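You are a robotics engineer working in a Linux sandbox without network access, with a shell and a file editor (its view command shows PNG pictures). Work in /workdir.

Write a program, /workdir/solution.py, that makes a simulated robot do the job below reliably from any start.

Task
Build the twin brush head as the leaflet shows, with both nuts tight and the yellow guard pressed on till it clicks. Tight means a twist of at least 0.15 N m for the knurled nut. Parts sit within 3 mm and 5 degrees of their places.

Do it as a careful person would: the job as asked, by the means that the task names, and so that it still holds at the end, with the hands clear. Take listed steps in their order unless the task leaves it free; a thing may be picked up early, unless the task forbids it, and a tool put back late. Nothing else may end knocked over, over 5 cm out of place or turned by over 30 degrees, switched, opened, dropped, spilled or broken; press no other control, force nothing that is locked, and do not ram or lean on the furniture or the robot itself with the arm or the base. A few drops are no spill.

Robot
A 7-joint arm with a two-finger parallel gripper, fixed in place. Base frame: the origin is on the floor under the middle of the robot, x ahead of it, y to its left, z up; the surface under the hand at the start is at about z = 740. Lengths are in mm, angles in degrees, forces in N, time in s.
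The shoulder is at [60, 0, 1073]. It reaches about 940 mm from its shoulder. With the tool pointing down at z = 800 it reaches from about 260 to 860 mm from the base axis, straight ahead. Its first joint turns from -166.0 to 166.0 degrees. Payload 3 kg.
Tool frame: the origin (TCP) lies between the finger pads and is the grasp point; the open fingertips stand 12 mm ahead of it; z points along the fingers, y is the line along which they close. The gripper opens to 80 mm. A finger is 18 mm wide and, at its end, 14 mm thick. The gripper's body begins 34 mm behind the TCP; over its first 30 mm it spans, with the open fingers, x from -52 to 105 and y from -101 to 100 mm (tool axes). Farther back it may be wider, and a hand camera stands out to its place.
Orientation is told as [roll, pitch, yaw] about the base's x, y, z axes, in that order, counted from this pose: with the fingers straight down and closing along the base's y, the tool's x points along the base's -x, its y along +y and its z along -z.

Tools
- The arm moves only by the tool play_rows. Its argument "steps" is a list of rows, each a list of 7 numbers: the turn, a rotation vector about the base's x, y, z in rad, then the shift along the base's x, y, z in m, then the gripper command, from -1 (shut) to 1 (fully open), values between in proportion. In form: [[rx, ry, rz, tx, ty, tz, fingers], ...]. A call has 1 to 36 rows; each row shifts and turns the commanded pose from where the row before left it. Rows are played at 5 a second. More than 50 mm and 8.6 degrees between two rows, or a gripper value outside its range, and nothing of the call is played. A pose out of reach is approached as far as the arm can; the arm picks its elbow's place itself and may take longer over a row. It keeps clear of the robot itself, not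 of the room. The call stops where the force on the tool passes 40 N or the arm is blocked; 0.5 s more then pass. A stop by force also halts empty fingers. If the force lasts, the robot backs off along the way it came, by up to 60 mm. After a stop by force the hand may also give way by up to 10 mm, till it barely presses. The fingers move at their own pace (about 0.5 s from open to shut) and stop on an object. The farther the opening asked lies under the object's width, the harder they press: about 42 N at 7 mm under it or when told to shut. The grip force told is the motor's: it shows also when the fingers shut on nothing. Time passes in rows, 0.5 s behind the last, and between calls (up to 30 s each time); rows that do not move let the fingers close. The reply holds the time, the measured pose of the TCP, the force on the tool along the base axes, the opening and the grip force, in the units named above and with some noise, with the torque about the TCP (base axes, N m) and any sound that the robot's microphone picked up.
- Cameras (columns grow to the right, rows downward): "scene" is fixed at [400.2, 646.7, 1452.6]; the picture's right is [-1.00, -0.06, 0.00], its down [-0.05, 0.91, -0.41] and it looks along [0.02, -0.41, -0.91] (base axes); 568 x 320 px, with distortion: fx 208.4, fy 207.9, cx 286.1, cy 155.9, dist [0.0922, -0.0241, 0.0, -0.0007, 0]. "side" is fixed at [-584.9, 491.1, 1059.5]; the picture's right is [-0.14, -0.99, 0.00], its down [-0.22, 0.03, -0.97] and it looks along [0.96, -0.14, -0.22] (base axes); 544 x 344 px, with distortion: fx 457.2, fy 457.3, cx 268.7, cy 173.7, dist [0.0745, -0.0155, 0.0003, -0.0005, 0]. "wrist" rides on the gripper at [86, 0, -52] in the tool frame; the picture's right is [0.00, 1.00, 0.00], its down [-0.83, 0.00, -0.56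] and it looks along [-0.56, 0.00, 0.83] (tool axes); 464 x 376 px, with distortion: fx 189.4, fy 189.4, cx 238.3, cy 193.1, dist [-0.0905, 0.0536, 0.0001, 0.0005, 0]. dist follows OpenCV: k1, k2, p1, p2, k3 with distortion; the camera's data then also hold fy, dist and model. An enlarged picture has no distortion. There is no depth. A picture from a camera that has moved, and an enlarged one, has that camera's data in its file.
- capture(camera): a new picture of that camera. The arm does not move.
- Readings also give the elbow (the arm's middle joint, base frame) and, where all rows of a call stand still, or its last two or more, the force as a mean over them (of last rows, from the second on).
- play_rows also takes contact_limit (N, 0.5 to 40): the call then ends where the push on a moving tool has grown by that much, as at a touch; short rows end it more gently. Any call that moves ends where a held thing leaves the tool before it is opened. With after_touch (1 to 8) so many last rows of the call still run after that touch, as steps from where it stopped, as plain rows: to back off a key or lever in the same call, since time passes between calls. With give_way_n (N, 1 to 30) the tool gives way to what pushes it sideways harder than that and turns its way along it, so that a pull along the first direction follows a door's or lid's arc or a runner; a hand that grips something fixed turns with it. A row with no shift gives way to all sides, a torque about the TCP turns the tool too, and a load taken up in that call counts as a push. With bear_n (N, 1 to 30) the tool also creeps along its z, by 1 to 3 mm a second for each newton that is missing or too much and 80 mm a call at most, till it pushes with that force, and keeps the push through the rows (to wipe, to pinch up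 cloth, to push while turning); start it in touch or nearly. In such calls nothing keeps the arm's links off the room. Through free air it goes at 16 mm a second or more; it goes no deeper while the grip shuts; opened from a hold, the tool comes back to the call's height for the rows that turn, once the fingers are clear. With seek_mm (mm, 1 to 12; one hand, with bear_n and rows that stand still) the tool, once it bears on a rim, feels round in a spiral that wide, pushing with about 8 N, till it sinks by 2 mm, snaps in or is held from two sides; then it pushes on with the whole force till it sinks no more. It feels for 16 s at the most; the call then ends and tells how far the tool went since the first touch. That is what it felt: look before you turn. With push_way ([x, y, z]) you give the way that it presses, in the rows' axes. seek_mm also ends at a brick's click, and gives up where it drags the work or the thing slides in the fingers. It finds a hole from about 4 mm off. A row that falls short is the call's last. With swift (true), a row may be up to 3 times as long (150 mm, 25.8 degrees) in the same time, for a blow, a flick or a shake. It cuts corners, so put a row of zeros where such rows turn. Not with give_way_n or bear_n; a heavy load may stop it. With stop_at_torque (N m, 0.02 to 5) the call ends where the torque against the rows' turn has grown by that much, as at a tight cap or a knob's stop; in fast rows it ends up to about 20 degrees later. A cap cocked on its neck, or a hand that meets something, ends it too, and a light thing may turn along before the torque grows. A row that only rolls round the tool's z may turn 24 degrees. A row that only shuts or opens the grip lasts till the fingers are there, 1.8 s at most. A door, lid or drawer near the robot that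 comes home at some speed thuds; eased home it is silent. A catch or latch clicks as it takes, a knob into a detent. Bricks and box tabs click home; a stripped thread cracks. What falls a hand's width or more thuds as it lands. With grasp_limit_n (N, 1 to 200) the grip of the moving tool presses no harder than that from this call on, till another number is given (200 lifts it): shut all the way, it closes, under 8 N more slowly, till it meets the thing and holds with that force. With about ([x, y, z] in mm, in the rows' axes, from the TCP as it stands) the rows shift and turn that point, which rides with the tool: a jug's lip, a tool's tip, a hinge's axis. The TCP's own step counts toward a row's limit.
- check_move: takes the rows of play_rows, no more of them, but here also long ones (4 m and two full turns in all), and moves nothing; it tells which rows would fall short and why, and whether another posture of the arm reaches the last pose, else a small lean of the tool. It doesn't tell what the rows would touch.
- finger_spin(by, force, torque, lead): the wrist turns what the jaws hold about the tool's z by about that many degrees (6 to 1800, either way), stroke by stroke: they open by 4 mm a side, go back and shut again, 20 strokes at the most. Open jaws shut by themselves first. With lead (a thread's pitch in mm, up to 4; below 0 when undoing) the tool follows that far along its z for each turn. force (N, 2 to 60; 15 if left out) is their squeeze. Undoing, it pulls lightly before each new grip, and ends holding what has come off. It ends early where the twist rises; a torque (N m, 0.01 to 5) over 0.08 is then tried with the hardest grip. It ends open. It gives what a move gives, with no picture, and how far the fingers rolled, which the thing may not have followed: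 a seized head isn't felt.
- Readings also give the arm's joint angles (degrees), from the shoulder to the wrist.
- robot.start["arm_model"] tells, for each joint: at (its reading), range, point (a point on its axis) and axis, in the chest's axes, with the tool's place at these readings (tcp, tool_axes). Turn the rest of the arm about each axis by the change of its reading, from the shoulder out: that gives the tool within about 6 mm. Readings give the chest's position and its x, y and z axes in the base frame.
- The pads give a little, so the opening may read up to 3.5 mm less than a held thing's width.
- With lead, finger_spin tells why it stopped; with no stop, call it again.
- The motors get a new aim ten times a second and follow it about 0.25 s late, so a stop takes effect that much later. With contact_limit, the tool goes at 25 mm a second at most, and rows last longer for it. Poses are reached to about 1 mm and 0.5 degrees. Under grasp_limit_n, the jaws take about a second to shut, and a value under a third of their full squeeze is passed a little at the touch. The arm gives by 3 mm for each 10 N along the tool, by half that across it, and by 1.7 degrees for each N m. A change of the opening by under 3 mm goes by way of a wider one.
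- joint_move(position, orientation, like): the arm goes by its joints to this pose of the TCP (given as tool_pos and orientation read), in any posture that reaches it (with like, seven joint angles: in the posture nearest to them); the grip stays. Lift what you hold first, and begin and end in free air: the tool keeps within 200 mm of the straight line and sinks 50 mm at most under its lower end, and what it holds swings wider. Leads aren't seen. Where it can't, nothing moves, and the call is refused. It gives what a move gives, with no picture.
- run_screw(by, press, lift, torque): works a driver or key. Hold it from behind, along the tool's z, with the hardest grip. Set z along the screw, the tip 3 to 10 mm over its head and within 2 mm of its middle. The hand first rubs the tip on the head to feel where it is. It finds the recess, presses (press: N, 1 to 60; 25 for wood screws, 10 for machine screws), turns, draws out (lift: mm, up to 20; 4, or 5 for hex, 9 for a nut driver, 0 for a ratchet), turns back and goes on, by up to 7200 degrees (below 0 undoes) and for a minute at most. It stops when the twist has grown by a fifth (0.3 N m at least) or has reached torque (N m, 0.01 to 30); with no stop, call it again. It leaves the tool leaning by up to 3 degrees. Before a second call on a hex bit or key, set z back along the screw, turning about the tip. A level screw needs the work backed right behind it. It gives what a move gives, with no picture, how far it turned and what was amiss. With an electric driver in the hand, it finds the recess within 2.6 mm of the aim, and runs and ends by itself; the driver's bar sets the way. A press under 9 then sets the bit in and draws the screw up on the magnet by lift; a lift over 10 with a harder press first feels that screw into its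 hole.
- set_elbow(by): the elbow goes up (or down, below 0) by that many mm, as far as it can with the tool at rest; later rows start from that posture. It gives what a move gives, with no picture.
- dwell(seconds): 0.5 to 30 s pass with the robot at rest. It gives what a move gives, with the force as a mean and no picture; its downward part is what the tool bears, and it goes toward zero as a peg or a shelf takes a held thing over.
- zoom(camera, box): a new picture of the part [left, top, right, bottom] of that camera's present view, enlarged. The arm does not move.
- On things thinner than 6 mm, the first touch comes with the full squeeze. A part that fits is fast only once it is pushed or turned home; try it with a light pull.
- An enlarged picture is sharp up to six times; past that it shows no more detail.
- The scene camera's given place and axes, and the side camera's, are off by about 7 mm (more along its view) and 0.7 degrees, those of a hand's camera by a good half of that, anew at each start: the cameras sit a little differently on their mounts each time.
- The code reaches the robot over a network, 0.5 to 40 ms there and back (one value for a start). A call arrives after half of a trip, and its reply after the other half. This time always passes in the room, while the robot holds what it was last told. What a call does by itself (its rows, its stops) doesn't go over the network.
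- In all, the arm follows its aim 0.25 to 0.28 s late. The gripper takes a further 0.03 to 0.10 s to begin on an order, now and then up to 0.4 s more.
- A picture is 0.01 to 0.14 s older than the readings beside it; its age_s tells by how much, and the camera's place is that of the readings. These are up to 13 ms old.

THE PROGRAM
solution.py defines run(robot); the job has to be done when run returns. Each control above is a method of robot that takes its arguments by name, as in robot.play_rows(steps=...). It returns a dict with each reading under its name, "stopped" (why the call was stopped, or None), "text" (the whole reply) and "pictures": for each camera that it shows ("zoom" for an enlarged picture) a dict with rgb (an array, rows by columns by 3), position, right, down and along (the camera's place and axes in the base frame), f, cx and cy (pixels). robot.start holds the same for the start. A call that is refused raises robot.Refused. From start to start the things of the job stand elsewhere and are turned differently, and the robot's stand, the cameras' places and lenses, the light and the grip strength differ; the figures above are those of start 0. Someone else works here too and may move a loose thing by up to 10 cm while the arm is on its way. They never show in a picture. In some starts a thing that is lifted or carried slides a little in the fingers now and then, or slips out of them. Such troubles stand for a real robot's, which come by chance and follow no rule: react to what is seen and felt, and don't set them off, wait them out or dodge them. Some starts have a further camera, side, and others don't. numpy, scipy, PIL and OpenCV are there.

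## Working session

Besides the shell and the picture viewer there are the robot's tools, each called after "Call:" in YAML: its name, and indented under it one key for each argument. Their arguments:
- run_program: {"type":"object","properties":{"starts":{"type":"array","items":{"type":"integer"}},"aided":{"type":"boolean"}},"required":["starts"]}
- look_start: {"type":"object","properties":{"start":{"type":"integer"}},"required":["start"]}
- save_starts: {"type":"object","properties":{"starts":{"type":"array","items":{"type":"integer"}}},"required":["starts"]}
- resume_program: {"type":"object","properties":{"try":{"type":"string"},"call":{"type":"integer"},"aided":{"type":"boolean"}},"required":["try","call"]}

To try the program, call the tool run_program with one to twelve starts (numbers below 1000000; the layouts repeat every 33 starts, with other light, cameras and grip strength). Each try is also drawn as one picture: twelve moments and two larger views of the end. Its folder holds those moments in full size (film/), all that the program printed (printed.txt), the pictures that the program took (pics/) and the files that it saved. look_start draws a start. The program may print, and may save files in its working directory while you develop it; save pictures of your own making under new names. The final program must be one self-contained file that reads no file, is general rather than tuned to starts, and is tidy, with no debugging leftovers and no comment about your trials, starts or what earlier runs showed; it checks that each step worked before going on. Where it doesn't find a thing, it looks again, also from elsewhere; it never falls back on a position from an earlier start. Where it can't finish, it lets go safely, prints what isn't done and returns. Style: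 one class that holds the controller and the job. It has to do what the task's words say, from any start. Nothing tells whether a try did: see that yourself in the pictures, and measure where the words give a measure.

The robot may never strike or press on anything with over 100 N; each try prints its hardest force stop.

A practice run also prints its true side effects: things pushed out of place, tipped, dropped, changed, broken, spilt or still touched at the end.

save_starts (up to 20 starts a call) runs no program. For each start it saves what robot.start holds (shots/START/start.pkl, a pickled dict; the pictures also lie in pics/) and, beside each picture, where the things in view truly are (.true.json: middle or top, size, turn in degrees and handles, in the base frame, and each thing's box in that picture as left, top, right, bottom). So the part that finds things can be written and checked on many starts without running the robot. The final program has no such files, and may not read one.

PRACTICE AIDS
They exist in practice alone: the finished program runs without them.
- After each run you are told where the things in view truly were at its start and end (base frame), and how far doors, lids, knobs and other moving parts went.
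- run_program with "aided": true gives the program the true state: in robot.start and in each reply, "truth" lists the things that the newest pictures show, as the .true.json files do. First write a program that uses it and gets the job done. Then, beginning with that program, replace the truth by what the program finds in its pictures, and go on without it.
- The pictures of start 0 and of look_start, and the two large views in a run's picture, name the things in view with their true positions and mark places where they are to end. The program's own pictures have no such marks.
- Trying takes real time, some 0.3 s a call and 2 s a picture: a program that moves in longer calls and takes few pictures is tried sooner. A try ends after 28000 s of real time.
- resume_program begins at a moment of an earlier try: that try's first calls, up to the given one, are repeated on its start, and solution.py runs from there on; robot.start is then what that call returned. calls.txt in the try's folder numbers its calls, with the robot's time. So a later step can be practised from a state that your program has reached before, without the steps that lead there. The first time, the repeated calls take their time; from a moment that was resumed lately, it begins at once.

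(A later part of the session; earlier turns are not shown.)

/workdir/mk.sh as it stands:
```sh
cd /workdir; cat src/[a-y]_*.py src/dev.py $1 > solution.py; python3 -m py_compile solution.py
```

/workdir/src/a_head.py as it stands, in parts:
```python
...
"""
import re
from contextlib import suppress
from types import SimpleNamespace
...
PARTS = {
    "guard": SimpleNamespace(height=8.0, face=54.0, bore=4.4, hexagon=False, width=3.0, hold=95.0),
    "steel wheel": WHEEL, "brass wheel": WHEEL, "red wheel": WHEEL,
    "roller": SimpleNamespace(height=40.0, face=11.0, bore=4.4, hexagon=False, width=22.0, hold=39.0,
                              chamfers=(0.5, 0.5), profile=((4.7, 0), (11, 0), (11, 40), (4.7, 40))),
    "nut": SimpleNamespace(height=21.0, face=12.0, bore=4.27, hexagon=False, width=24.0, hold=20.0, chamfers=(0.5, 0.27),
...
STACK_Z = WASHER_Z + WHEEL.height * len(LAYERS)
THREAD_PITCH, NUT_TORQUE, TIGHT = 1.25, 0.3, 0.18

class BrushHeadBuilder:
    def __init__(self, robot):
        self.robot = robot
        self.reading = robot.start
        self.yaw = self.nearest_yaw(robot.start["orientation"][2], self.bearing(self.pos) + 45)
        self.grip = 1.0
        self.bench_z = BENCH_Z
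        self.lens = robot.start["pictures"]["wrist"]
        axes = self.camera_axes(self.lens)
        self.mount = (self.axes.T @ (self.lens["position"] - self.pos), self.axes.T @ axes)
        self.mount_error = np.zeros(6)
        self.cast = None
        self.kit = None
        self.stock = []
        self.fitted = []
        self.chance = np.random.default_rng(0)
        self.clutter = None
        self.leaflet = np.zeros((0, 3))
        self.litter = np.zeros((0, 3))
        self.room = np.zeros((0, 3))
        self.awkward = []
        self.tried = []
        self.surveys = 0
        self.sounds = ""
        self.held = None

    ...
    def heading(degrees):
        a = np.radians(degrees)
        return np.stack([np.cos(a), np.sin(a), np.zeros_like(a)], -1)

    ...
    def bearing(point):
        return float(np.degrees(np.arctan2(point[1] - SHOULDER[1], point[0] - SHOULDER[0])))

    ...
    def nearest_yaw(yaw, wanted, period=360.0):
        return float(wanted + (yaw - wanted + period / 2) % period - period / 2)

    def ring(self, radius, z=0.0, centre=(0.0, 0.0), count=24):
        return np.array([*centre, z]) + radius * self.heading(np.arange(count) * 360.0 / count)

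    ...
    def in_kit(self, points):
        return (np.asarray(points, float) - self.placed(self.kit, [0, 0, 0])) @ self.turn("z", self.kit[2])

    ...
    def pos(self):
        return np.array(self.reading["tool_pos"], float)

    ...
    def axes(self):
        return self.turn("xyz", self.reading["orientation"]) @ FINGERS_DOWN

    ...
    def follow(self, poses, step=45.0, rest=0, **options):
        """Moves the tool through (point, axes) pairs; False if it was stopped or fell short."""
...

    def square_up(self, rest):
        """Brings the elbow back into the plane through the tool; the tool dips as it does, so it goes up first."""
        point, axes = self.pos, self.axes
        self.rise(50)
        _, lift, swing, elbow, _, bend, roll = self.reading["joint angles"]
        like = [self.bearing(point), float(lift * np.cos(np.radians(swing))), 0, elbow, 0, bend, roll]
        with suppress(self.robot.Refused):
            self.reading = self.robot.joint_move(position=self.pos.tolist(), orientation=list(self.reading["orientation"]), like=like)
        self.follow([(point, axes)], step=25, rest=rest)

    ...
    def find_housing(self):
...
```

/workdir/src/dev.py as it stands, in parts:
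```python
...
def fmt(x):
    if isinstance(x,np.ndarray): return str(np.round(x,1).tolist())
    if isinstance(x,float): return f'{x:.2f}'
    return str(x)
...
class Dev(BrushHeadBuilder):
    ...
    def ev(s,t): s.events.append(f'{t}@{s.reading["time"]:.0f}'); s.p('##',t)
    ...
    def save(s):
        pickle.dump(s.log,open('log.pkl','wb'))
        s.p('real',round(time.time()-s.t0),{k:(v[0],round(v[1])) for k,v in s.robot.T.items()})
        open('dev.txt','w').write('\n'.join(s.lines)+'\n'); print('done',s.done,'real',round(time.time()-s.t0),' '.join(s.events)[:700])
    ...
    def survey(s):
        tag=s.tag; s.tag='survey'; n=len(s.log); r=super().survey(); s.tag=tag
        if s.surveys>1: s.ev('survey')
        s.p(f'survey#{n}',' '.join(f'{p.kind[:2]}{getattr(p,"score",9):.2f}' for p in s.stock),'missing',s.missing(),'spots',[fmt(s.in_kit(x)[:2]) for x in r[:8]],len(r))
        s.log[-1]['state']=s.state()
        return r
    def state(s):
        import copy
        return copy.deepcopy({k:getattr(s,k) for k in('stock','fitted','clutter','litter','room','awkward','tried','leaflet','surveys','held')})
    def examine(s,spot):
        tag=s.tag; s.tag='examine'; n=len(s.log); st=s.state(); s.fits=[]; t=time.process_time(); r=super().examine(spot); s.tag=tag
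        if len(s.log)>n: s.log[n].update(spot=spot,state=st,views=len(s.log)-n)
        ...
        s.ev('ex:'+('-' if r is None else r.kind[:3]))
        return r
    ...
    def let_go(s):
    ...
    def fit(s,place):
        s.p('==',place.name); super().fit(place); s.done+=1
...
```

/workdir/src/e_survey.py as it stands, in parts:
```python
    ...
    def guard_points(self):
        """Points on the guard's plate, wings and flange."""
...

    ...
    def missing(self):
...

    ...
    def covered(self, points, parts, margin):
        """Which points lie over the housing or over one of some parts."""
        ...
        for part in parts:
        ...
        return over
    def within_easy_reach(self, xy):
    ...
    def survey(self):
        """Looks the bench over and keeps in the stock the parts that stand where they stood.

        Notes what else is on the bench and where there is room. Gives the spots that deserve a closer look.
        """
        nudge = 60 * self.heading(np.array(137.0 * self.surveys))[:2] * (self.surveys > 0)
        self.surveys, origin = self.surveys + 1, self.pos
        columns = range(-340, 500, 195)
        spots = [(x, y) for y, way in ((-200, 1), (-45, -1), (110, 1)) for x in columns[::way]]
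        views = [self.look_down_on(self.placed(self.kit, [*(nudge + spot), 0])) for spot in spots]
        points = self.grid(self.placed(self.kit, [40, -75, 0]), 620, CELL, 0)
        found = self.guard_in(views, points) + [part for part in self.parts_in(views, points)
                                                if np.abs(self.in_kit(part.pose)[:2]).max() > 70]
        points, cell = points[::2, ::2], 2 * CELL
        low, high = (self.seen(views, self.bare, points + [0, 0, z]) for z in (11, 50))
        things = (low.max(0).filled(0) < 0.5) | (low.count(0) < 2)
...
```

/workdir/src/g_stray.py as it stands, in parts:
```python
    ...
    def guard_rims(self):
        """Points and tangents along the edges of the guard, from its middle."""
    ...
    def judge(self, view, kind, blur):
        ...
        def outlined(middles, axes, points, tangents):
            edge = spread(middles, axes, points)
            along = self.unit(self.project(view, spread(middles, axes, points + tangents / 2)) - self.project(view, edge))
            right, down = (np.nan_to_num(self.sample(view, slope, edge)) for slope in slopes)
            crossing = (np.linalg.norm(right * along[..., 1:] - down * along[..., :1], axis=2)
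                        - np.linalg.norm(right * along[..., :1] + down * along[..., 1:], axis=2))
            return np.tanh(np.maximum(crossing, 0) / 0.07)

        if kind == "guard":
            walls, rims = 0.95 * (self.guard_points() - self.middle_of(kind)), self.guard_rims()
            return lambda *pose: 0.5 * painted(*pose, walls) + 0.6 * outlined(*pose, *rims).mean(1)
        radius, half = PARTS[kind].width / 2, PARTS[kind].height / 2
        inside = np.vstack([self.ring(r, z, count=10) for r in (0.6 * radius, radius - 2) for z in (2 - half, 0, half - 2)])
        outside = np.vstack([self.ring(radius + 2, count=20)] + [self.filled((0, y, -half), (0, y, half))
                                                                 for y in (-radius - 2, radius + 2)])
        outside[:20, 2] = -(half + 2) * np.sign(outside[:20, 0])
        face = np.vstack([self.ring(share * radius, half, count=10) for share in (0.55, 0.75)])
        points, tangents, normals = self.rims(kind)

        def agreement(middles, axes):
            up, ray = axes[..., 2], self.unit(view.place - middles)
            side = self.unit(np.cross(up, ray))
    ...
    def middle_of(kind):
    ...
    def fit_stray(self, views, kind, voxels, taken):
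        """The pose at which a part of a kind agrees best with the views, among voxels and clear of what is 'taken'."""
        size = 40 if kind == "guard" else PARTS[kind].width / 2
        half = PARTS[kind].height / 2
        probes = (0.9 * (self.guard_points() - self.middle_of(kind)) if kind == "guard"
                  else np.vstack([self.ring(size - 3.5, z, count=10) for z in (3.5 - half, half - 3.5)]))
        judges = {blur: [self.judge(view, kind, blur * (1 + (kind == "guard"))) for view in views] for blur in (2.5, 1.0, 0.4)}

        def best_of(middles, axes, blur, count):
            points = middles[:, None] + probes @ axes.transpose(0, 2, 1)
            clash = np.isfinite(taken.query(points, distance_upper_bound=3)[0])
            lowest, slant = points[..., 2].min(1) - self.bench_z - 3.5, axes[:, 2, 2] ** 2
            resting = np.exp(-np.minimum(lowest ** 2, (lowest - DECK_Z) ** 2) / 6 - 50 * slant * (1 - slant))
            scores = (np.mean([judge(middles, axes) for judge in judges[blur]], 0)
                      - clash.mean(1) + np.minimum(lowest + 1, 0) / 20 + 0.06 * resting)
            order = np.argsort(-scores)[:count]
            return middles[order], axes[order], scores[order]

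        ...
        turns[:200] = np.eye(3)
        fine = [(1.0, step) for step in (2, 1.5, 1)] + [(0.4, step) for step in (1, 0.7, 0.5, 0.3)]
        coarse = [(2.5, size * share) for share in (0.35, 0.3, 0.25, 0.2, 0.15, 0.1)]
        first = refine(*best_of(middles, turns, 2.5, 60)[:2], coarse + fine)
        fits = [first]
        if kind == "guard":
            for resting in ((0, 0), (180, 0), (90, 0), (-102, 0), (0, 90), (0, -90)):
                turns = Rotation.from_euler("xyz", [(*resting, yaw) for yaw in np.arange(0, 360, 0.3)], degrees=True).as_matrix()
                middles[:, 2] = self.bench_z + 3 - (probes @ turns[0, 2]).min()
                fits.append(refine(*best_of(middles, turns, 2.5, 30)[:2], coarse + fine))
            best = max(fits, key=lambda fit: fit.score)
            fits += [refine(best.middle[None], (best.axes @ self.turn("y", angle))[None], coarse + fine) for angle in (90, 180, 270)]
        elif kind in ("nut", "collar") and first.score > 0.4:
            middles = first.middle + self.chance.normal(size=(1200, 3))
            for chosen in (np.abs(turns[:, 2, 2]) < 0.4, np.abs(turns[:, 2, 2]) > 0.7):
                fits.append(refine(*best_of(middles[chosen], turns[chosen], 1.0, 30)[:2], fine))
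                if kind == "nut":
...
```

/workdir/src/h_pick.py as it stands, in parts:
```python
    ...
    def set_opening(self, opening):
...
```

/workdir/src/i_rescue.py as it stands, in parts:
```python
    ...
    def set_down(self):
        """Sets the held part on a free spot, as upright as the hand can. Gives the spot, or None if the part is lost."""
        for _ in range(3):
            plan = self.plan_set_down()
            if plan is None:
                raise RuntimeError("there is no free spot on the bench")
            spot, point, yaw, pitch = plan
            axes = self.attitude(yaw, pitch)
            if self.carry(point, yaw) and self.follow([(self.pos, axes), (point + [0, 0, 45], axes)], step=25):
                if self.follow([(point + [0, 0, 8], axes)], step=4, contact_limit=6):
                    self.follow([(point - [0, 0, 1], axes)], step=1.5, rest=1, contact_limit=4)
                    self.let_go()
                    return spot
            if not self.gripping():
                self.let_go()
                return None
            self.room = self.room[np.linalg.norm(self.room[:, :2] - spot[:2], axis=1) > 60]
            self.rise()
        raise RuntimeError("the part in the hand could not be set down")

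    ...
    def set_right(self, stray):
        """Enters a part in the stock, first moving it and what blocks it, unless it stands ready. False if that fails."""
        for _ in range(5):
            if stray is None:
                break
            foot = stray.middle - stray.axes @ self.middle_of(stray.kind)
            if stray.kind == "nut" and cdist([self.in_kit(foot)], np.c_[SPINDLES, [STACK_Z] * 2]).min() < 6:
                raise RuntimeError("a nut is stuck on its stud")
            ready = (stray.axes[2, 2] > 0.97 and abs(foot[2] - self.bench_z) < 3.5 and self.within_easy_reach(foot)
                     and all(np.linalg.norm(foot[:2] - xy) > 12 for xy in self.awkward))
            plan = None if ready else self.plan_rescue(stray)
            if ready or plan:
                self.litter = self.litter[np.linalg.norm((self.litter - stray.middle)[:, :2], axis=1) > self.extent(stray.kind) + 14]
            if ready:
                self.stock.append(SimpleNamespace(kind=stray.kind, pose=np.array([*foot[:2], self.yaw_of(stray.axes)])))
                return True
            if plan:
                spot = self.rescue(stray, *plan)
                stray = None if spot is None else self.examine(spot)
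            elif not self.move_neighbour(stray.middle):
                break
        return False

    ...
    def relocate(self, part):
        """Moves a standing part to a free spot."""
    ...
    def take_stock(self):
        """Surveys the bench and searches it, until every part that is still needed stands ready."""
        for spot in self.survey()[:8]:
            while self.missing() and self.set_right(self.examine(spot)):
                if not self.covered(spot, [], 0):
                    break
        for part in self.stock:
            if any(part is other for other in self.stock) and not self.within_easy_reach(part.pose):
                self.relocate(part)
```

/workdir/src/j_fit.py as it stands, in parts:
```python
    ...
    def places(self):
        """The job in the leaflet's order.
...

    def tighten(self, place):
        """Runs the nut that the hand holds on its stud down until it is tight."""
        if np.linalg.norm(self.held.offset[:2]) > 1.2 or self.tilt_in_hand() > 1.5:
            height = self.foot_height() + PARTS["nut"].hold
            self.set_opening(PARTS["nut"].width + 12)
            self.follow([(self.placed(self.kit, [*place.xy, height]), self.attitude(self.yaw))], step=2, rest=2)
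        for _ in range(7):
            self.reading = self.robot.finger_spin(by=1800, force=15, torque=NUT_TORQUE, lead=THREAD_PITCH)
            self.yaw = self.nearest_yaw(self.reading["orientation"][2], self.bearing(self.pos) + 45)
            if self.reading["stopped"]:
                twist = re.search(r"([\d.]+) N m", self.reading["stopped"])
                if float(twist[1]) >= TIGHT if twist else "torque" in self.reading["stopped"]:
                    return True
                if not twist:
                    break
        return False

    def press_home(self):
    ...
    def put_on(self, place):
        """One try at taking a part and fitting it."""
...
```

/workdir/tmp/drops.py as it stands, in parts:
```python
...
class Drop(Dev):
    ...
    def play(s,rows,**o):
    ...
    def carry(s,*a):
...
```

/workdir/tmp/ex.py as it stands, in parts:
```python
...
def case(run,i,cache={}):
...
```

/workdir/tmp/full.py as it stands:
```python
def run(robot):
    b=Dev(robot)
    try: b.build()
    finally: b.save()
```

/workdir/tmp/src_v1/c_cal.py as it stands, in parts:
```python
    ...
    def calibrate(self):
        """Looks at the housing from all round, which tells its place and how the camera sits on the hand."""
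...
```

Call:
run_program:
  starts: [8,11]

```text
start 8: the program ran to its end; ended at 305 s after 83 calls; force stops 0; side effects: none; picture: runs/021_start8/film.png
truly, at the start (base frame, mm): steel wire wheel middle [272.0, 821.0, 747.0], turned 91.0 degrees; spacer collar middle [184.0, 498.0, 747.0], turned 89.0 degrees; steel wire wheel middle [350.0, 346.0, 747.0], turned -61.0 degrees; spacer collar middle [588.0, 347.0, 747.0], turned 14.0 degrees; brass wire wheel middle [94.0, 700.0, 747.0], turned -138.0 degrees; spacer collar middle [626.0, 453.0, 747.0], turned -81.0 degrees; brass wire wheel middle [180.0, 621.0, 747.0], turned -132.0 degrees; spacer collar middle [538.0, 206.0, 747.0], turned -124.0 degrees; red nylon wheel middle [129.0, 814.0, 747.0], turned 136.0 degrees; spacer collar middle [500.0, 453.0, 747.0], turned -141.0 degrees; red nylon wheel middle [378.0, 716.0, 747.0], turned -100.0 degrees; spacer collar middle [318.0, 441.0, 747.0], turned 40.0 degrees; guide roller middle [467.0, 390.0, 760.0], turned 141.0 degrees; guide roller middle [551.0, 441.0, 760.0], turned -92.0 degrees; knurled nut middle [412.0, 214.0, 750.0], turned 39.0 degrees; knurled nut middle [507.0, 308.0, 750.0], turned -154.0 degrees
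truly, at the end (base frame, mm): steel wire wheel middle [272.0, 821.0, 747.0], turned 91.0 degrees; spacer collar middle [184.0, 498.0, 747.0], turned 89.0 degrees; steel wire wheel middle [350.0, 346.0, 747.0], turned -61.0 degrees; spacer collar middle [588.0, 347.0, 747.0], turned 14.0 degrees; brass wire wheel middle [94.0, 700.0, 747.0], turned -138.0 degrees; spacer collar middle [626.0, 453.0, 747.0], turned -81.0 degrees; brass wire wheel middle [180.0, 621.0, 747.0], turned -132.0 degrees; spacer collar middle [538.0, 206.0, 747.0], turned -124.0 degrees; red nylon wheel middle [129.0, 814.0, 747.0], turned 136.0 degrees; spacer collar middle [500.0, 453.0, 747.0], turned -141.0 degrees; red nylon wheel middle [378.0, 716.0, 747.0], turned -100.0 degrees; spacer collar middle [318.0, 441.0, 747.0], turned 40.0 degrees; guide roller middle [467.0, 390.0, 760.0], turned 141.0 degrees; guide roller middle [551.0, 441.0, 760.0], turned -92.0 degrees; knurled nut middle [412.0, 214.0, 750.0], turned 39.0 degrees; knurled nut middle [329.0, 597.0, 878.0], turned -99.0 degrees
spin 1100.0 63 z 152.6 None [-0.02, 0.01, -0.01]
check m0 [-0.01, 0.04, -0.01] m [0.04, 0.14, 0.0] turned -23.9 22.8 F [-1.0, -1.1, -0.8] None None J7 118.6
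spin 880.0 59 z 148.3 None [0.02, 0.01, -0.01]
check m0 [0.01, -0.04, 0.02] m [0.02, 0.11, -0.04] turned -21.0 22.7 F [1.9, -1.4, 0.3] None None J7 118.8
spin 174.0 35 z 147.5 the twist at the wrist rose to the torque asked for [-0.04, 0.0, 0.01]
check m0 [0.01, 0.02, -0.02] m [-0.04, 0.0, -0.02] turned -0.5 23.0 F [-1.5, -0.4, -0.5] stopped in row 2: the torque grew by the amount asked; the commanded pose is now the measured one None J7 -30.9
spin 200.0 18 z 148.6 None [0.0, 0.01, 0.01]
time: 293.3
tool_pos: [328.3, 595.8, 888.9]
orientation: [0.2, 0.2, 48.5]
force: [-0.5, 0.6, 0.5]
mean force: [-0.32, 0.02, 0.09]
moment: [0.0, 0.01, 0.01]
finger_gap: 37.3
grip_force: 0.1
joint angles: [98.9, 37.4, -37.6, 102.0, 28.9, 50.8, -0.3]
elbow: [70.7, 248.9, 1282.5]
chest position: [0.0, -0.1, 1073.0]
chest axes: [[1.0, 0.0, 0.0], [0.0, 1.0, 0.0], [0.0, 0.0, 1.0]]
fingers rolled: 200.0
strokes: 3
after m0 [-0.01, -0.03, -0.02] m [0.0, -0.03, -0.15] turned -1.2 23.1 F [-1.9, 1.2, 0.2] stopped in row 3: the torque grew by the amount asked; the commanded pose is now the measured one None J7 1.0
False
done 0 real 361 STOP: the torque grew by the amount@274 STOP: the torque grew by the amount@295 unseated@302 unseated@305

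start 11: the program ran to its end; ended at 346 s after 85 calls; force stops 0; side effects: none; picture: runs/021_start11/film.png
truly, at the start (base frame, mm): steel wire wheel middle [766.0, 404.0, 747.0], turned -20.0 degrees; spacer collar middle [664.0, 340.0, 747.0], turned -108.0 degrees; steel wire wheel middle [509.0, 296.0, 747.0], turned -105.0 degrees; spacer collar middle [443.0, -170.0, 747.0], turned 12.0 degrees; brass wire wheel middle [615.0, 423.0, 747.0], turned -164.0 degrees; spacer collar middle [616.0, -129.0, 747.0], turned -156.0 degrees; brass wire wheel middle [787.0, 253.0, 747.0], turned 58.0 degrees; spacer collar middle [634.0, -187.0, 747.0], turned -65.0 degrees; red nylon wheel middle [616.0, 506.0, 747.0], turned -96.0 degrees; spacer collar middle [609.0, 283.0, 747.0], turned -29.0 degrees; red nylon wheel middle [488.0, 398.0, 747.0], turned -138.0 degrees; spacer collar middle [657.0, 29.0, 747.0], turned 116.0 degrees; guide roller middle [819.0, 125.0, 760.0], turned -5.0 degrees; guide roller middle [459.0, -58.0, 760.0], turned 37.0 degrees; knurled nut middle [553.0, -127.0, 750.0], turned -11.0 degrees; knurled nut middle [538.0, 65.0, 750.0], turned 156.0 degrees
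truly, at the end (base frame, mm): steel wire wheel middle [766.0, 404.0, 747.0], turned -20.0 degrees; spacer collar middle [664.0, 340.0, 747.0], turned -108.0 degrees; steel wire wheel middle [509.0, 296.0, 747.0], turned -105.0 degrees; spacer collar middle [443.0, -170.0, 747.0], turned 12.0 degrees; brass wire wheel middle [615.0, 423.0, 747.0], turned -164.0 degrees; spacer collar middle [616.0, -129.0, 747.0], turned -156.0 degrees; brass wire wheel middle [787.0, 253.0, 747.0], turned 58.0 degrees; spacer collar middle [634.0, -187.0, 747.0], turned -65.0 degrees; red nylon wheel middle [616.0, 506.0, 747.0], turned -96.0 degrees; spacer collar middle [609.0, 283.0, 747.0], turned -29.0 degrees; red nylon wheel middle [488.0, 398.0, 747.0], turned -138.0 degrees; spacer collar middle [657.0, 29.0, 747.0], turned 116.0 degrees; guide roller middle [819.0, 125.0, 760.0], turned -5.0 degrees; guide roller middle [459.0, -58.0, 760.0], turned 37.0 degrees; knurled nut middle [553.0, -127.0, 750.0], turned -11.0 degrees; knurled nut middle [655.0, 190.0, 878.0], turned -167.0 degrees
spin 1100.0 63 z 150.8 None [0.02, -0.03, 0.03]
check m0 [0.0, 0.01, 0.03] m [0.01, 0.04, 0.02] turned -23.9 44.5 F [-0.5, 0.7, 0.5] None None J7 118.7
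spin 880.0 61 z 146.9 None [-0.05, -0.03, 0.01]
check m0 [-0.03, -0.01, 0.01] m [0.08, 0.04, -0.02] turned -24.1 44.1 F [-1.8, 0.2, 0.0] None None J7 118.6
spin 380.0 57 z 148.9 the twist at the wrist rose to the torque asked for [-0.03, 0.02, 0.02]
check m0 [-0.01, -0.02, -0.01] m [-0.02, 0.02, -0.11] turned -1.3 44.0 F [-0.7, 0.2, 0.9] stopped in row 2: the torque grew by the amount asked; the commanded pose is now the measured one None J7 -13.4
spin 174.0 28 z 148.9 the twist at the wrist rose to the torque asked for [0.01, 0.03, -0.02]
time: 334.1
tool_pos: [654.3, 189.4, 889.2]
orientation: [0.0, -0.8, 19.0]
force: [-1.1, -0.1, -0.3]
mean force: [-0.07, -0.19, -0.08]
moment: [0.01, 0.03, -0.02]
finger_gap: 36.9
grip_force: 0.1
joint angles: [36.6, 27.4, -19.9, 111.2, 13.4, 42.7, -10.0]
elbow: [251.2, 105.0, 1317.5]
chest position: [-0.1, 0.2, 1073.0]
chest axes: [[1.0, 0.0, 0.0], [0.0, 1.0, 0.0], [0.0, 0.0, 1.0]]
fingers rolled: 174.0
strokes: 4
stopped: the twist at the wrist rose to the torque asked for
after m0 [-0.02, 0.01, 0.01] m [-0.01, 0.0, -0.22] turned -0.3 44.2 F [2.0, -0.1, 0.3] stopped in row 2: the torque grew by the amount asked; the commanded pose is now the measured one None J7 -9.7
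False
done 0 real 403 STOP: the torque grew by the amount@305 STOP: the torque grew by the amount@336 unseated@342 unseated@346
```

```bash
cd /workdir && cat > tmp/x9.py <<'EOF'
class X(Dev):
    def twist(s,tag,step=2,n=4,lim=26,rest=0):
        s.play([[0,0,0,0,0,0,-1]]*2,grasp_limit_n=lim); m0=s.reading['moment']; y0=s.yaw; g=s.reading['grip_force']
        s.play([[0,0,-np.radians(step),0,0,0,-1]]*n+[[0,0,0,0,0,0,-1]]*rest)
        print(tag,'m0',m0,'m',s.reading['moment'],'turned',round(s.yaw-y0,1),g,s.reading['grip_force'],'F',s.reading['force'],s.reading['stopped'],s.reading.get('heard'),'J7',s.reading['joint angles'][6],s.reading['time'])
        s.play([[0,0,0,0,0,0,-.1]]*2,grasp_limit_n=200)
    def spin(s,by):
        t=s.reading['time']
        s.reading = s.robot.finger_spin(by=by, force=15, torque=NUT_TORQUE, lead=THREAD_PITCH)
        s.yaw = s.nearest_yaw(s.reading["orientation"][2], s.bearing(s.pos) + 45)
        print('spin',s.reading['fingers rolled'],round(s.reading['time']-t),'z',round(s.pos[2]-s.bench_z,1),s.reading['stopped'],s.reading['moment'])
    def tighten(s,place):
        for k in range(5):
            s.spin(1800); st=s.reading['stopped']
            s.twist('check')
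            if st: break
        s.twist('again'); s.twist('fast',6,2); s.twist('rest',2,4,26,3); s.twist('slow',1,4); s.twist('slow',.5,3); s.twist('32',2,4,32); s.twist('20',2,4,20)
        return True
def run(robot):
    b=X(robot)
    try:
        b.find_housing(); b.calibrate(); b.survey()
        p=b.places()[12]
        print(b.put_on(p))
    finally: b.save()
EOF
sh mk.sh tmp/x9.py
```

```text
(no output)
```

Call:
run_program:
  starts: [4,11]

```text
start 4: the program ran to its end; ended at 487 s after 114 calls; force stops 0; side effects: none; picture: runs/022_start4/film.png
truly, at the start (base frame, mm): steel wire wheel middle [327.0, 591.0, 747.0], turned -19.0 degrees; spacer collar middle [490.0, 78.0, 747.0], turned -127.0 degrees; steel wire wheel middle [354.0, 472.0, 747.0], turned 179.0 degrees; spacer collar middle [535.0, 145.0, 747.0], turned 138.0 degrees; brass wire wheel middle [443.0, 584.0, 747.0], turned -74.0 degrees; spacer collar middle [405.0, -1.0, 747.0], turned -134.0 degrees; brass wire wheel middle [634.0, 627.0, 747.0], turned -151.0 degrees; spacer collar middle [311.0, -21.0, 747.0], turned 115.0 degrees; red nylon wheel middle [630.0, 528.0, 747.0], turned 174.0 degrees; spacer collar middle [401.0, 365.0, 747.0], turned -49.0 degrees; red nylon wheel middle [623.0, 437.0, 747.0], turned 86.0 degrees; spacer collar middle [601.0, -2.0, 747.0], turned 129.0 degrees; guide roller middle [305.0, 202.0, 760.0], turned 53.0 degrees; guide roller middle [376.0, 76.0, 760.0], turned 58.0 degrees; knurled nut middle [424.0, 201.0, 750.0], turned -96.0 degrees; knurled nut middle [741.0, -78.0, 750.0], turned 106.0 degrees
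truly, at the end (base frame, mm): steel wire wheel middle [327.0, 591.0, 747.0], turned -19.0 degrees; spacer collar middle [490.0, 78.0, 747.0], turned -127.0 degrees; steel wire wheel middle [354.0, 472.0, 747.0], turned 179.0 degrees; spacer collar middle [535.0, 145.0, 747.0], turned 138.0 degrees; brass wire wheel middle [443.0, 584.0, 747.0], turned -74.0 degrees; spacer collar middle [405.0, -1.0, 747.0], turned -134.0 degrees; brass wire wheel middle [634.0, 627.0, 747.0], turned -151.0 degrees; spacer collar middle [311.0, -21.0, 747.0], turned 115.0 degrees; red nylon wheel middle [630.0, 528.0, 747.0], turned 174.0 degrees; spacer collar middle [401.0, 365.0, 747.0], turned -49.0 degrees; red nylon wheel middle [623.0, 437.0, 747.0], turned 86.0 degrees; spacer collar middle [601.0, -2.0, 747.0], turned 129.0 degrees; guide roller middle [305.0, 202.0, 760.0], turned 53.0 degrees; guide roller middle [376.0, 76.0, 760.0], turned 58.0 degrees; knurled nut middle [505.0, 340.0, 878.0], turned -70.0 degrees; knurled nut middle [741.0, -78.0, 750.0], turned 106.0 degrees
spin 1050.0 61 z 152.1 None [-0.01, 0.03, -0.02]
check m0 [-0.01, 0.02, 0.05] m [0.01, 0.02, 0.01] turned -7.8 21.9 22.0 F [-0.2, 0.6, 0.9] None None J7 106.5 173.0
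spin 1070.0 69 z 148.7 None [-0.02, 0.01, 0.02]
check m0 [0.0, -0.01, 0.02] m [0.01, 0.0, 0.01] turned -7.8 21.8 21.8 F [0.5, -0.4, 0.0] None None J7 104.3 246.0
spin 900.0 64 z 149.3 None [-0.01, -0.01, -0.01]
check m0 [0.0, 0.03, -0.01] m [-0.03, 0.0, 0.19] turned -7.7 21.9 22.0 F [4.2, 2.0, -0.3] None None J7 113.0 313.9
spin 890.0 64 z 151.9 None [0.0, -0.04, 0.01]
check m0 [0.04, -0.02, -0.02] m [0.01, -0.01, 0.09] turned -7.8 21.8 22.1 F [0.6, 0.0, -0.5] None None J7 111.2 381.8
spin 890.0 62 z 154.7 None [0.02, 0.01, 0.02]
check m0 [0.01, -0.01, -0.03] m [-0.01, -0.01, 0.11] turned -8.0 21.8 22.5 F [-1.7, -1.5, 3.7] None None J7 109.4 447.2
again m0 [-0.02, 0.04, 0.02] m [-0.01, 0.0, 0.12] turned -7.9 21.8 21.8 F [-0.4, -0.1, -0.6] None None J7 116.9 450.8
fast m0 [-0.02, 0.0, -0.02] m [0.02, 0.05, 0.13] turned -11.6 22.2 21.8 F [-0.9, -1.1, 1.8] None None J7 118.5 454.0
rest m0 [0.0, 0.02, -0.02] m [0.02, -0.02, 0.04] turned -8.2 22.0 22.1 F [0.5, -1.7, -0.3] None None J7 118.8 458.0
slow m0 [0.02, -0.07, -0.05] m [0.06, 0.01, 0.06] turned -3.5 22.0 22.0 F [0.6, 0.0, 1.3] None None J7 118.1 461.6
slow m0 [0.0, 0.0, 0.01] m [0.01, 0.0, 0.18] turned -1.3 21.7 21.8 F [0.0, -0.8, 0.1] None None J7 118.5 464.9
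32 m0 [0.0, -0.02, -0.04] m [0.03, -0.05, 0.13] turned -7.4 21.9 21.9 F [0.0, -0.7, 0.2] None None J7 118.2 468.5
20 m0 [-0.02, -0.01, 0.0] m [-0.08, -0.05, 0.09] turned -8.1 21.9 21.9 F [-3.8, -2.9, 4.5] None None J7 118.6 472.1
True
done 0 real 567

start 11: the program ran to its end; ended at 314 s after 100 calls; force stops 0; side effects: none; picture: runs/022_start11/film.png
truly, at the start (base frame, mm): steel wire wheel middle [766.0, 404.0, 747.0], turned -20.0 degrees; spacer collar middle [664.0, 340.0, 747.0], turned -108.0 degrees; steel wire wheel middle [509.0, 296.0, 747.0], turned -105.0 degrees; spacer collar middle [443.0, -170.0, 747.0], turned 12.0 degrees; brass wire wheel middle [615.0, 423.0, 747.0], turned -164.0 degrees; spacer collar middle [616.0, -129.0, 747.0], turned -156.0 degrees; brass wire wheel middle [787.0, 253.0, 747.0], turned 58.0 degrees; spacer collar middle [634.0, -187.0, 747.0], turned -65.0 degrees; red nylon wheel middle [616.0, 506.0, 747.0], turned -96.0 degrees; spacer collar middle [609.0, 283.0, 747.0], turned -29.0 degrees; red nylon wheel middle [488.0, 398.0, 747.0], turned -138.0 degrees; spacer collar middle [657.0, 29.0, 747.0], turned 116.0 degrees; guide roller middle [819.0, 125.0, 760.0], turned -5.0 degrees; guide roller middle [459.0, -58.0, 760.0], turned 37.0 degrees; knurled nut middle [553.0, -127.0, 750.0], turned -11.0 degrees; knurled nut middle [538.0, 65.0, 750.0], turned 156.0 degrees
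truly, at the end (base frame, mm): steel wire wheel middle [766.0, 404.0, 747.0], turned -20.0 degrees; spacer collar middle [664.0, 340.0, 747.0], turned -108.0 degrees; steel wire wheel middle [509.0, 296.0, 747.0], turned -105.0 degrees; spacer collar middle [443.0, -170.0, 747.0], turned 12.0 degrees; brass wire wheel middle [615.0, 423.0, 747.0], turned -164.0 degrees; spacer collar middle [616.0, -129.0, 747.0], turned -156.0 degrees; brass wire wheel middle [787.0, 253.0, 747.0], turned 58.0 degrees; spacer collar middle [634.0, -187.0, 747.0], turned -65.0 degrees; red nylon wheel middle [616.0, 506.0, 747.0], turned -96.0 degrees; spacer collar middle [609.0, 283.0, 747.0], turned -29.0 degrees; red nylon wheel middle [488.0, 398.0, 747.0], turned -138.0 degrees; spacer collar middle [657.0, 29.0, 747.0], turned 116.0 degrees; guide roller middle [819.0, 125.0, 760.0], turned -5.0 degrees; guide roller middle [459.0, -58.0, 760.0], turned 37.0 degrees; knurled nut middle [553.0, -127.0, 750.0], turned -11.0 degrees; knurled nut middle [655.0, 190.0, 878.0], turned -168.0 degrees
spin 1100.0 64 z 151.2 None [0.01, 0.0, 0.02]
check m0 [0.05, 0.04, 0.0] m [0.02, 0.05, 0.01] turned -7.5 26.1 26.2 F [-0.6, 0.2, 0.9] None None J7 118.2 171.4
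spin 890.0 61 z 148.0 None [0.01, -0.03, -0.04]
check m0 [-0.02, -0.03, 0.01] m [-0.01, -0.02, 0.02] turned -8.0 26.0 26.2 F [0.5, 1.3, -0.3] None None J7 118.4 236.5
spin 236.0 36 z 148.4 the twist at the wrist rose to the torque asked for [0.0, -0.04, -0.04]
check m0 [0.04, -0.01, -0.01] m [-0.03, -0.02, 0.16] turned -7.5 25.6 26.7 F [0.1, 0.3, 0.4] None None J7 23.6 277.0
again m0 [0.0, -0.01, -0.01] m [0.01, -0.01, 0.01] turned -7.9 22.6 25.5 F [0.4, -0.2, 0.9] None None J7 31.3 281.5
fast m0 [0.0, 0.0, 0.01] m [-0.01, -0.01, 0.19] turned -11.6 26.2 25.7 F [0.3, -0.4, 2.5] None None J7 42.2 284.9
rest m0 [0.02, -0.01, -0.02] m [-0.06, 0.06, 0.0] turned -7.9 22.7 25.8 F [-0.5, 0.1, 3.1] None None J7 50.0 289.4
slow m0 [-0.04, 0.01, -0.03] m [0.06, 0.03, 0.16] turned -3.7 25.9 26.8 F [0.5, 0.1, -0.1] None None J7 53.5 293.2
slow m0 [0.01, 0.02, 0.02] m [0.01, 0.0, 0.2] turned -0.8 23.9 23.2 F [0.4, 0.6, 0.7] None None J7 54.7 296.8
32 m0 [0.03, 0.01, 0.0] m [0.02, -0.01, 0.2] turned -7.6 25.9 27.4 F [-0.1, -0.7, 1.8] None None J7 62.3 301.1
20 m0 [0.01, 0.01, 0.03] m [-0.01, 0.03, 0.08] turned -7.9 16.8 17.2 F [0.9, -0.2, -0.4] None None J7 70.0 305.2
True
done 0 real 378
```

```bash
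cd /workdir && python3 - <<'EOF'
import re
def sub(f,a,b,c=1):
    s=open(f).read(); assert s.count(a)>=1,(f,a); assert c!=1 or s.count(a)==1,(f,a,s.count(a)); open(f,'w').write(s.replace(a,b))
# nut
sub('src/j_fit.py','''    def tighten(self, place):
''','''    def resists(self):
        """Whether the nut between the jaws stands a twist that counts as tight."""
        self.set_opening(0)
        rows = [[0, 0, -np.radians(1), 0, 0, 0, self.grip]] * 8
        tight = not self.play(rows, stop_at_torque=TIGHT) and "torque" in self.reading["stopped"]
        self.play(rows[:3])     # the hand springs back at a stop, and the last twist has to be a tightening one
        self.set_opening(PARTS["nut"].width + 12)
        return tight

    def tighten(self, place):
''')
sub('src/j_fit.py','''        for _ in range(7):
            self.reading = self.robot.finger_spin(by=1800, force=15, torque=NUT_TORQUE, lead=THREAD_PITCH)
            self.yaw = self.nearest_yaw(self.reading["orientation"][2], self.bearing(self.pos) + 45)
            if self.reading["stopped"]:
                twist = re.search(r"([\\d.]+) N m", self.reading["stopped"])
                if float(twist[1]) >= TIGHT if twist else "torque" in self.reading["stopped"]:
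                    return True
                if not twist:
                    break
        return False
''','''        for _ in range(7):
            self.reading = self.robot.finger_spin(by=850, force=15, torque=NUT_TORQUE, lead=THREAD_PITCH)
            self.yaw = self.nearest_yaw(self.reading["orientation"][2], self.bearing(self.pos) + 45)
            if self.resists():
                return True
        return False
''')
sub('src/a_head.py','import re\n','')
sub('src/a_head.py','TIGHT = 1.25, 0.3, 0.18','TIGHT = 1.25, 0.3, 0.19')
# guard resting
sub('src/g_stray.py','''        probes = (0.9 * (self.guard_points() - self.middle_of(kind)) if kind == "guard"
                  else np.vstack([self.ring(size - 3.5, z, count=10) for z in (3.5 - half, half - 3.5)]))
''','''        if kind == "guard":
            probes, corners = 0.9 * (self.guard_points() - self.middle_of(kind)), self.guard_rims()[0]
        else:
            probes = np.vstack([self.ring(size - 3.5, z, count=10) for z in (3.5 - half, half - 3.5)])
            corners = np.vstack([self.ring(r, z - half) for r, z in PARTS[kind].profile[1:-1]])
''')
sub('src/g_stray.py','''            lowest, slant = points[..., 2].min(1) - self.bench_z - 3.5, axes[:, 2, 2] ** 2
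''','''            lowest, slant = middles[:, 2] + (axes[:, 2] @ corners.T).min(1) - self.bench_z, axes[:, 2, 2] ** 2
''')
sub('src/g_stray.py','self.bench_z + 3 - (probes @ turns[0, 2]).min()','self.bench_z - (corners @ turns[0, 2]).min()')
# stale map
sub('src/a_head.py','''        self.surveys = 0
''','''        self.misses = 0
        self.upset = False
''')
sub('src/e_survey.py','''        nudge = 60 * self.heading(np.array(137.0 * self.surveys))[:2] * (self.surveys > 0)
        self.surveys, origin = self.surveys + 1, self.pos
''','''        nudge = 60 * self.heading(np.array(137.0 * self.misses))[:2] * (self.misses > 0)
        self.upset, origin = False, self.pos
''')
sub('src/i_rescue.py','''        for spot in self.survey()[:8]:
            while self.missing() and self.set_right(self.examine(spot)):
                if not self.covered(spot, [], 0):
                    break
        for part in self.stock:
            if any(part is other for other in self.stock) and not self.within_easy_reach(part.pose):
                self.relocate(part)
''','''        for _ in range(5):
            for spot in self.survey()[:8]:
                while self.missing() and not self.upset and self.set_right(self.examine(spot)):
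                    if not self.covered(spot, [], 0):
                        break
            for part in self.stock:
                if not self.upset and any(part is other for other in self.stock) and not self.within_easy_reach(part.pose):
                    self.relocate(part)
            if not self.upset:
                break
        self.misses = self.misses + 1 if self.missing() else 0
''')
sub('src/i_rescue.py','''                stray = None if spot is None else self.examine(spot)
''','''                stray = None if spot is None else self.examine(spot)
                self.upset = stray is None
''')
sub('src/i_rescue.py','''            if self.carry(point, yaw) and self.follow([(self.pos, axes), (point + [0, 0, 45], axes)], step=25):
                if self.follow([(point + [0, 0, 8], axes)], step=4, contact_limit=6):
                    self.follow([(point - [0, 0, 1], axes)], step=1.5, rest=1, contact_limit=4)
                    self.let_go()
                    return spot
''','''            if (self.carry(point, yaw) and self.follow([(self.pos, axes)], rest=2)
                    and self.follow([(point + [0, 0, 8], axes)], step=5, contact_limit=6)):
                self.follow([(point - [0, 0, 1], axes)], step=1.5, rest=1, contact_limit=4)
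                self.let_go()
                return spot
''')
sub('src/dev.py',"        if s.surveys>1: s.ev('survey')\n","        if n>12: s.ev('survey')\n")
sub('src/dev.py',"'surveys',","'misses',")
sub('src/dev.py',"    def square_up","    def resists(s):\n        f=s.reading.get('fingers rolled'); st=s.reading['stopped']; r=super().resists(); s.p('   spin',f,st,'resists',r,'z',fmt(s.pos[2]-s.bench_z)); return r\n    def square_up")
EOF
cat > tmp/e3.py <<'EOF'
exec(open('tmp/e2.py').read().split("if __name__")[0])
for n,idx,kind in ((4,(280,288,311,315,353,356,364),'guard'),(12,(193,197),'guard'),(3,(192,196,200),'nut'),(5,(46,71,114),'collar'),(12,(205,73),'roller'),(4,(57,111),'steel wheel')):
    for i in idx:
        b,V,spot=case(f'runs/020_start{n}',i)
        f=fit(b,V,spot,[kind])[0]
        print(n,i,kind,round(f.score,2),b.in_kit(f.middle).round(1),f.axes[:,2])
EOF
python3 tmp/e3.py
```

```text
4 280 guard 0.98 [245.3  -5.7  48.1] [0. 0. 1.]
4 288 guard 0.93 [244.2  -6.6  48.4] [ 0.   -0.01  1.  ]
4 311 guard 0.95 [298.2 101.   11.8] [ 0.96 -0.21 -0.19]
4 315 guard 0.97 [-221.    39.5   48.8] [0.01 0.01 1.  ]
4 353 guard 0.99 [-252.4  142.7   13.4] [ 0.95  0.24 -0.21]
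4 356 guard 0.98 [-273.9  -45.    11.9] [ 0.89  0.42 -0.18]
4 364 guard 0.98 [-236.3  -56.8   48.3] [ 0.01 -0.    1.  ]
12 193 guard 0.95 [ -18.9 -127.8   48.3] [ 0.   -0.02  1.  ]
12 197 guard 0.95 [-217.9 -118.7   48.4] [0.01 0.01 1.  ]
3 192 nut 0.94 [-382.4  230.3   10.8] [ 0.04 -0.   -1.  ]
3 196 nut 0.89 [-325.9  109.    12.7] [ 0.49 -0.87  0.06]
3 200 nut 0.96 [-290.2   43.4   10.8] [0.   0.03 1.  ]
5 46 collar 0.97 [ 46.6 -45.9  46.9] [-0.01  0.04  1.  ]
5 71 collar 1.22 [-70.4 122.9  12.4] [ 0.95  0.32 -0.01]
5 114 collar 1.23 [200.5   4.    7.3] [-0.01  0.01  1.  ]
12 205 roller 1.16 [  87.1 -140.8   11.6] [ 0.67 -0.75  0.01]
12 73 roller 1.16 [ 248.8 -137.9   20.4] [-0.  0.  1.]
4 57 steel wheel 0.96 [-101.1  -69.2    8.6] [-0.02  0.07  1.  ]
4 111 steel wheel 1.05 [ -63.1 -153.2    7.1] [-0.01  0.02  1.  ]
```

```bash
cd /workdir && sh mk.sh tmp/full.py && python3 tmp/chk.py
```

```text
undefined set()
unused {'__init__', 'build'}
undef names set()
unused globals set()
```

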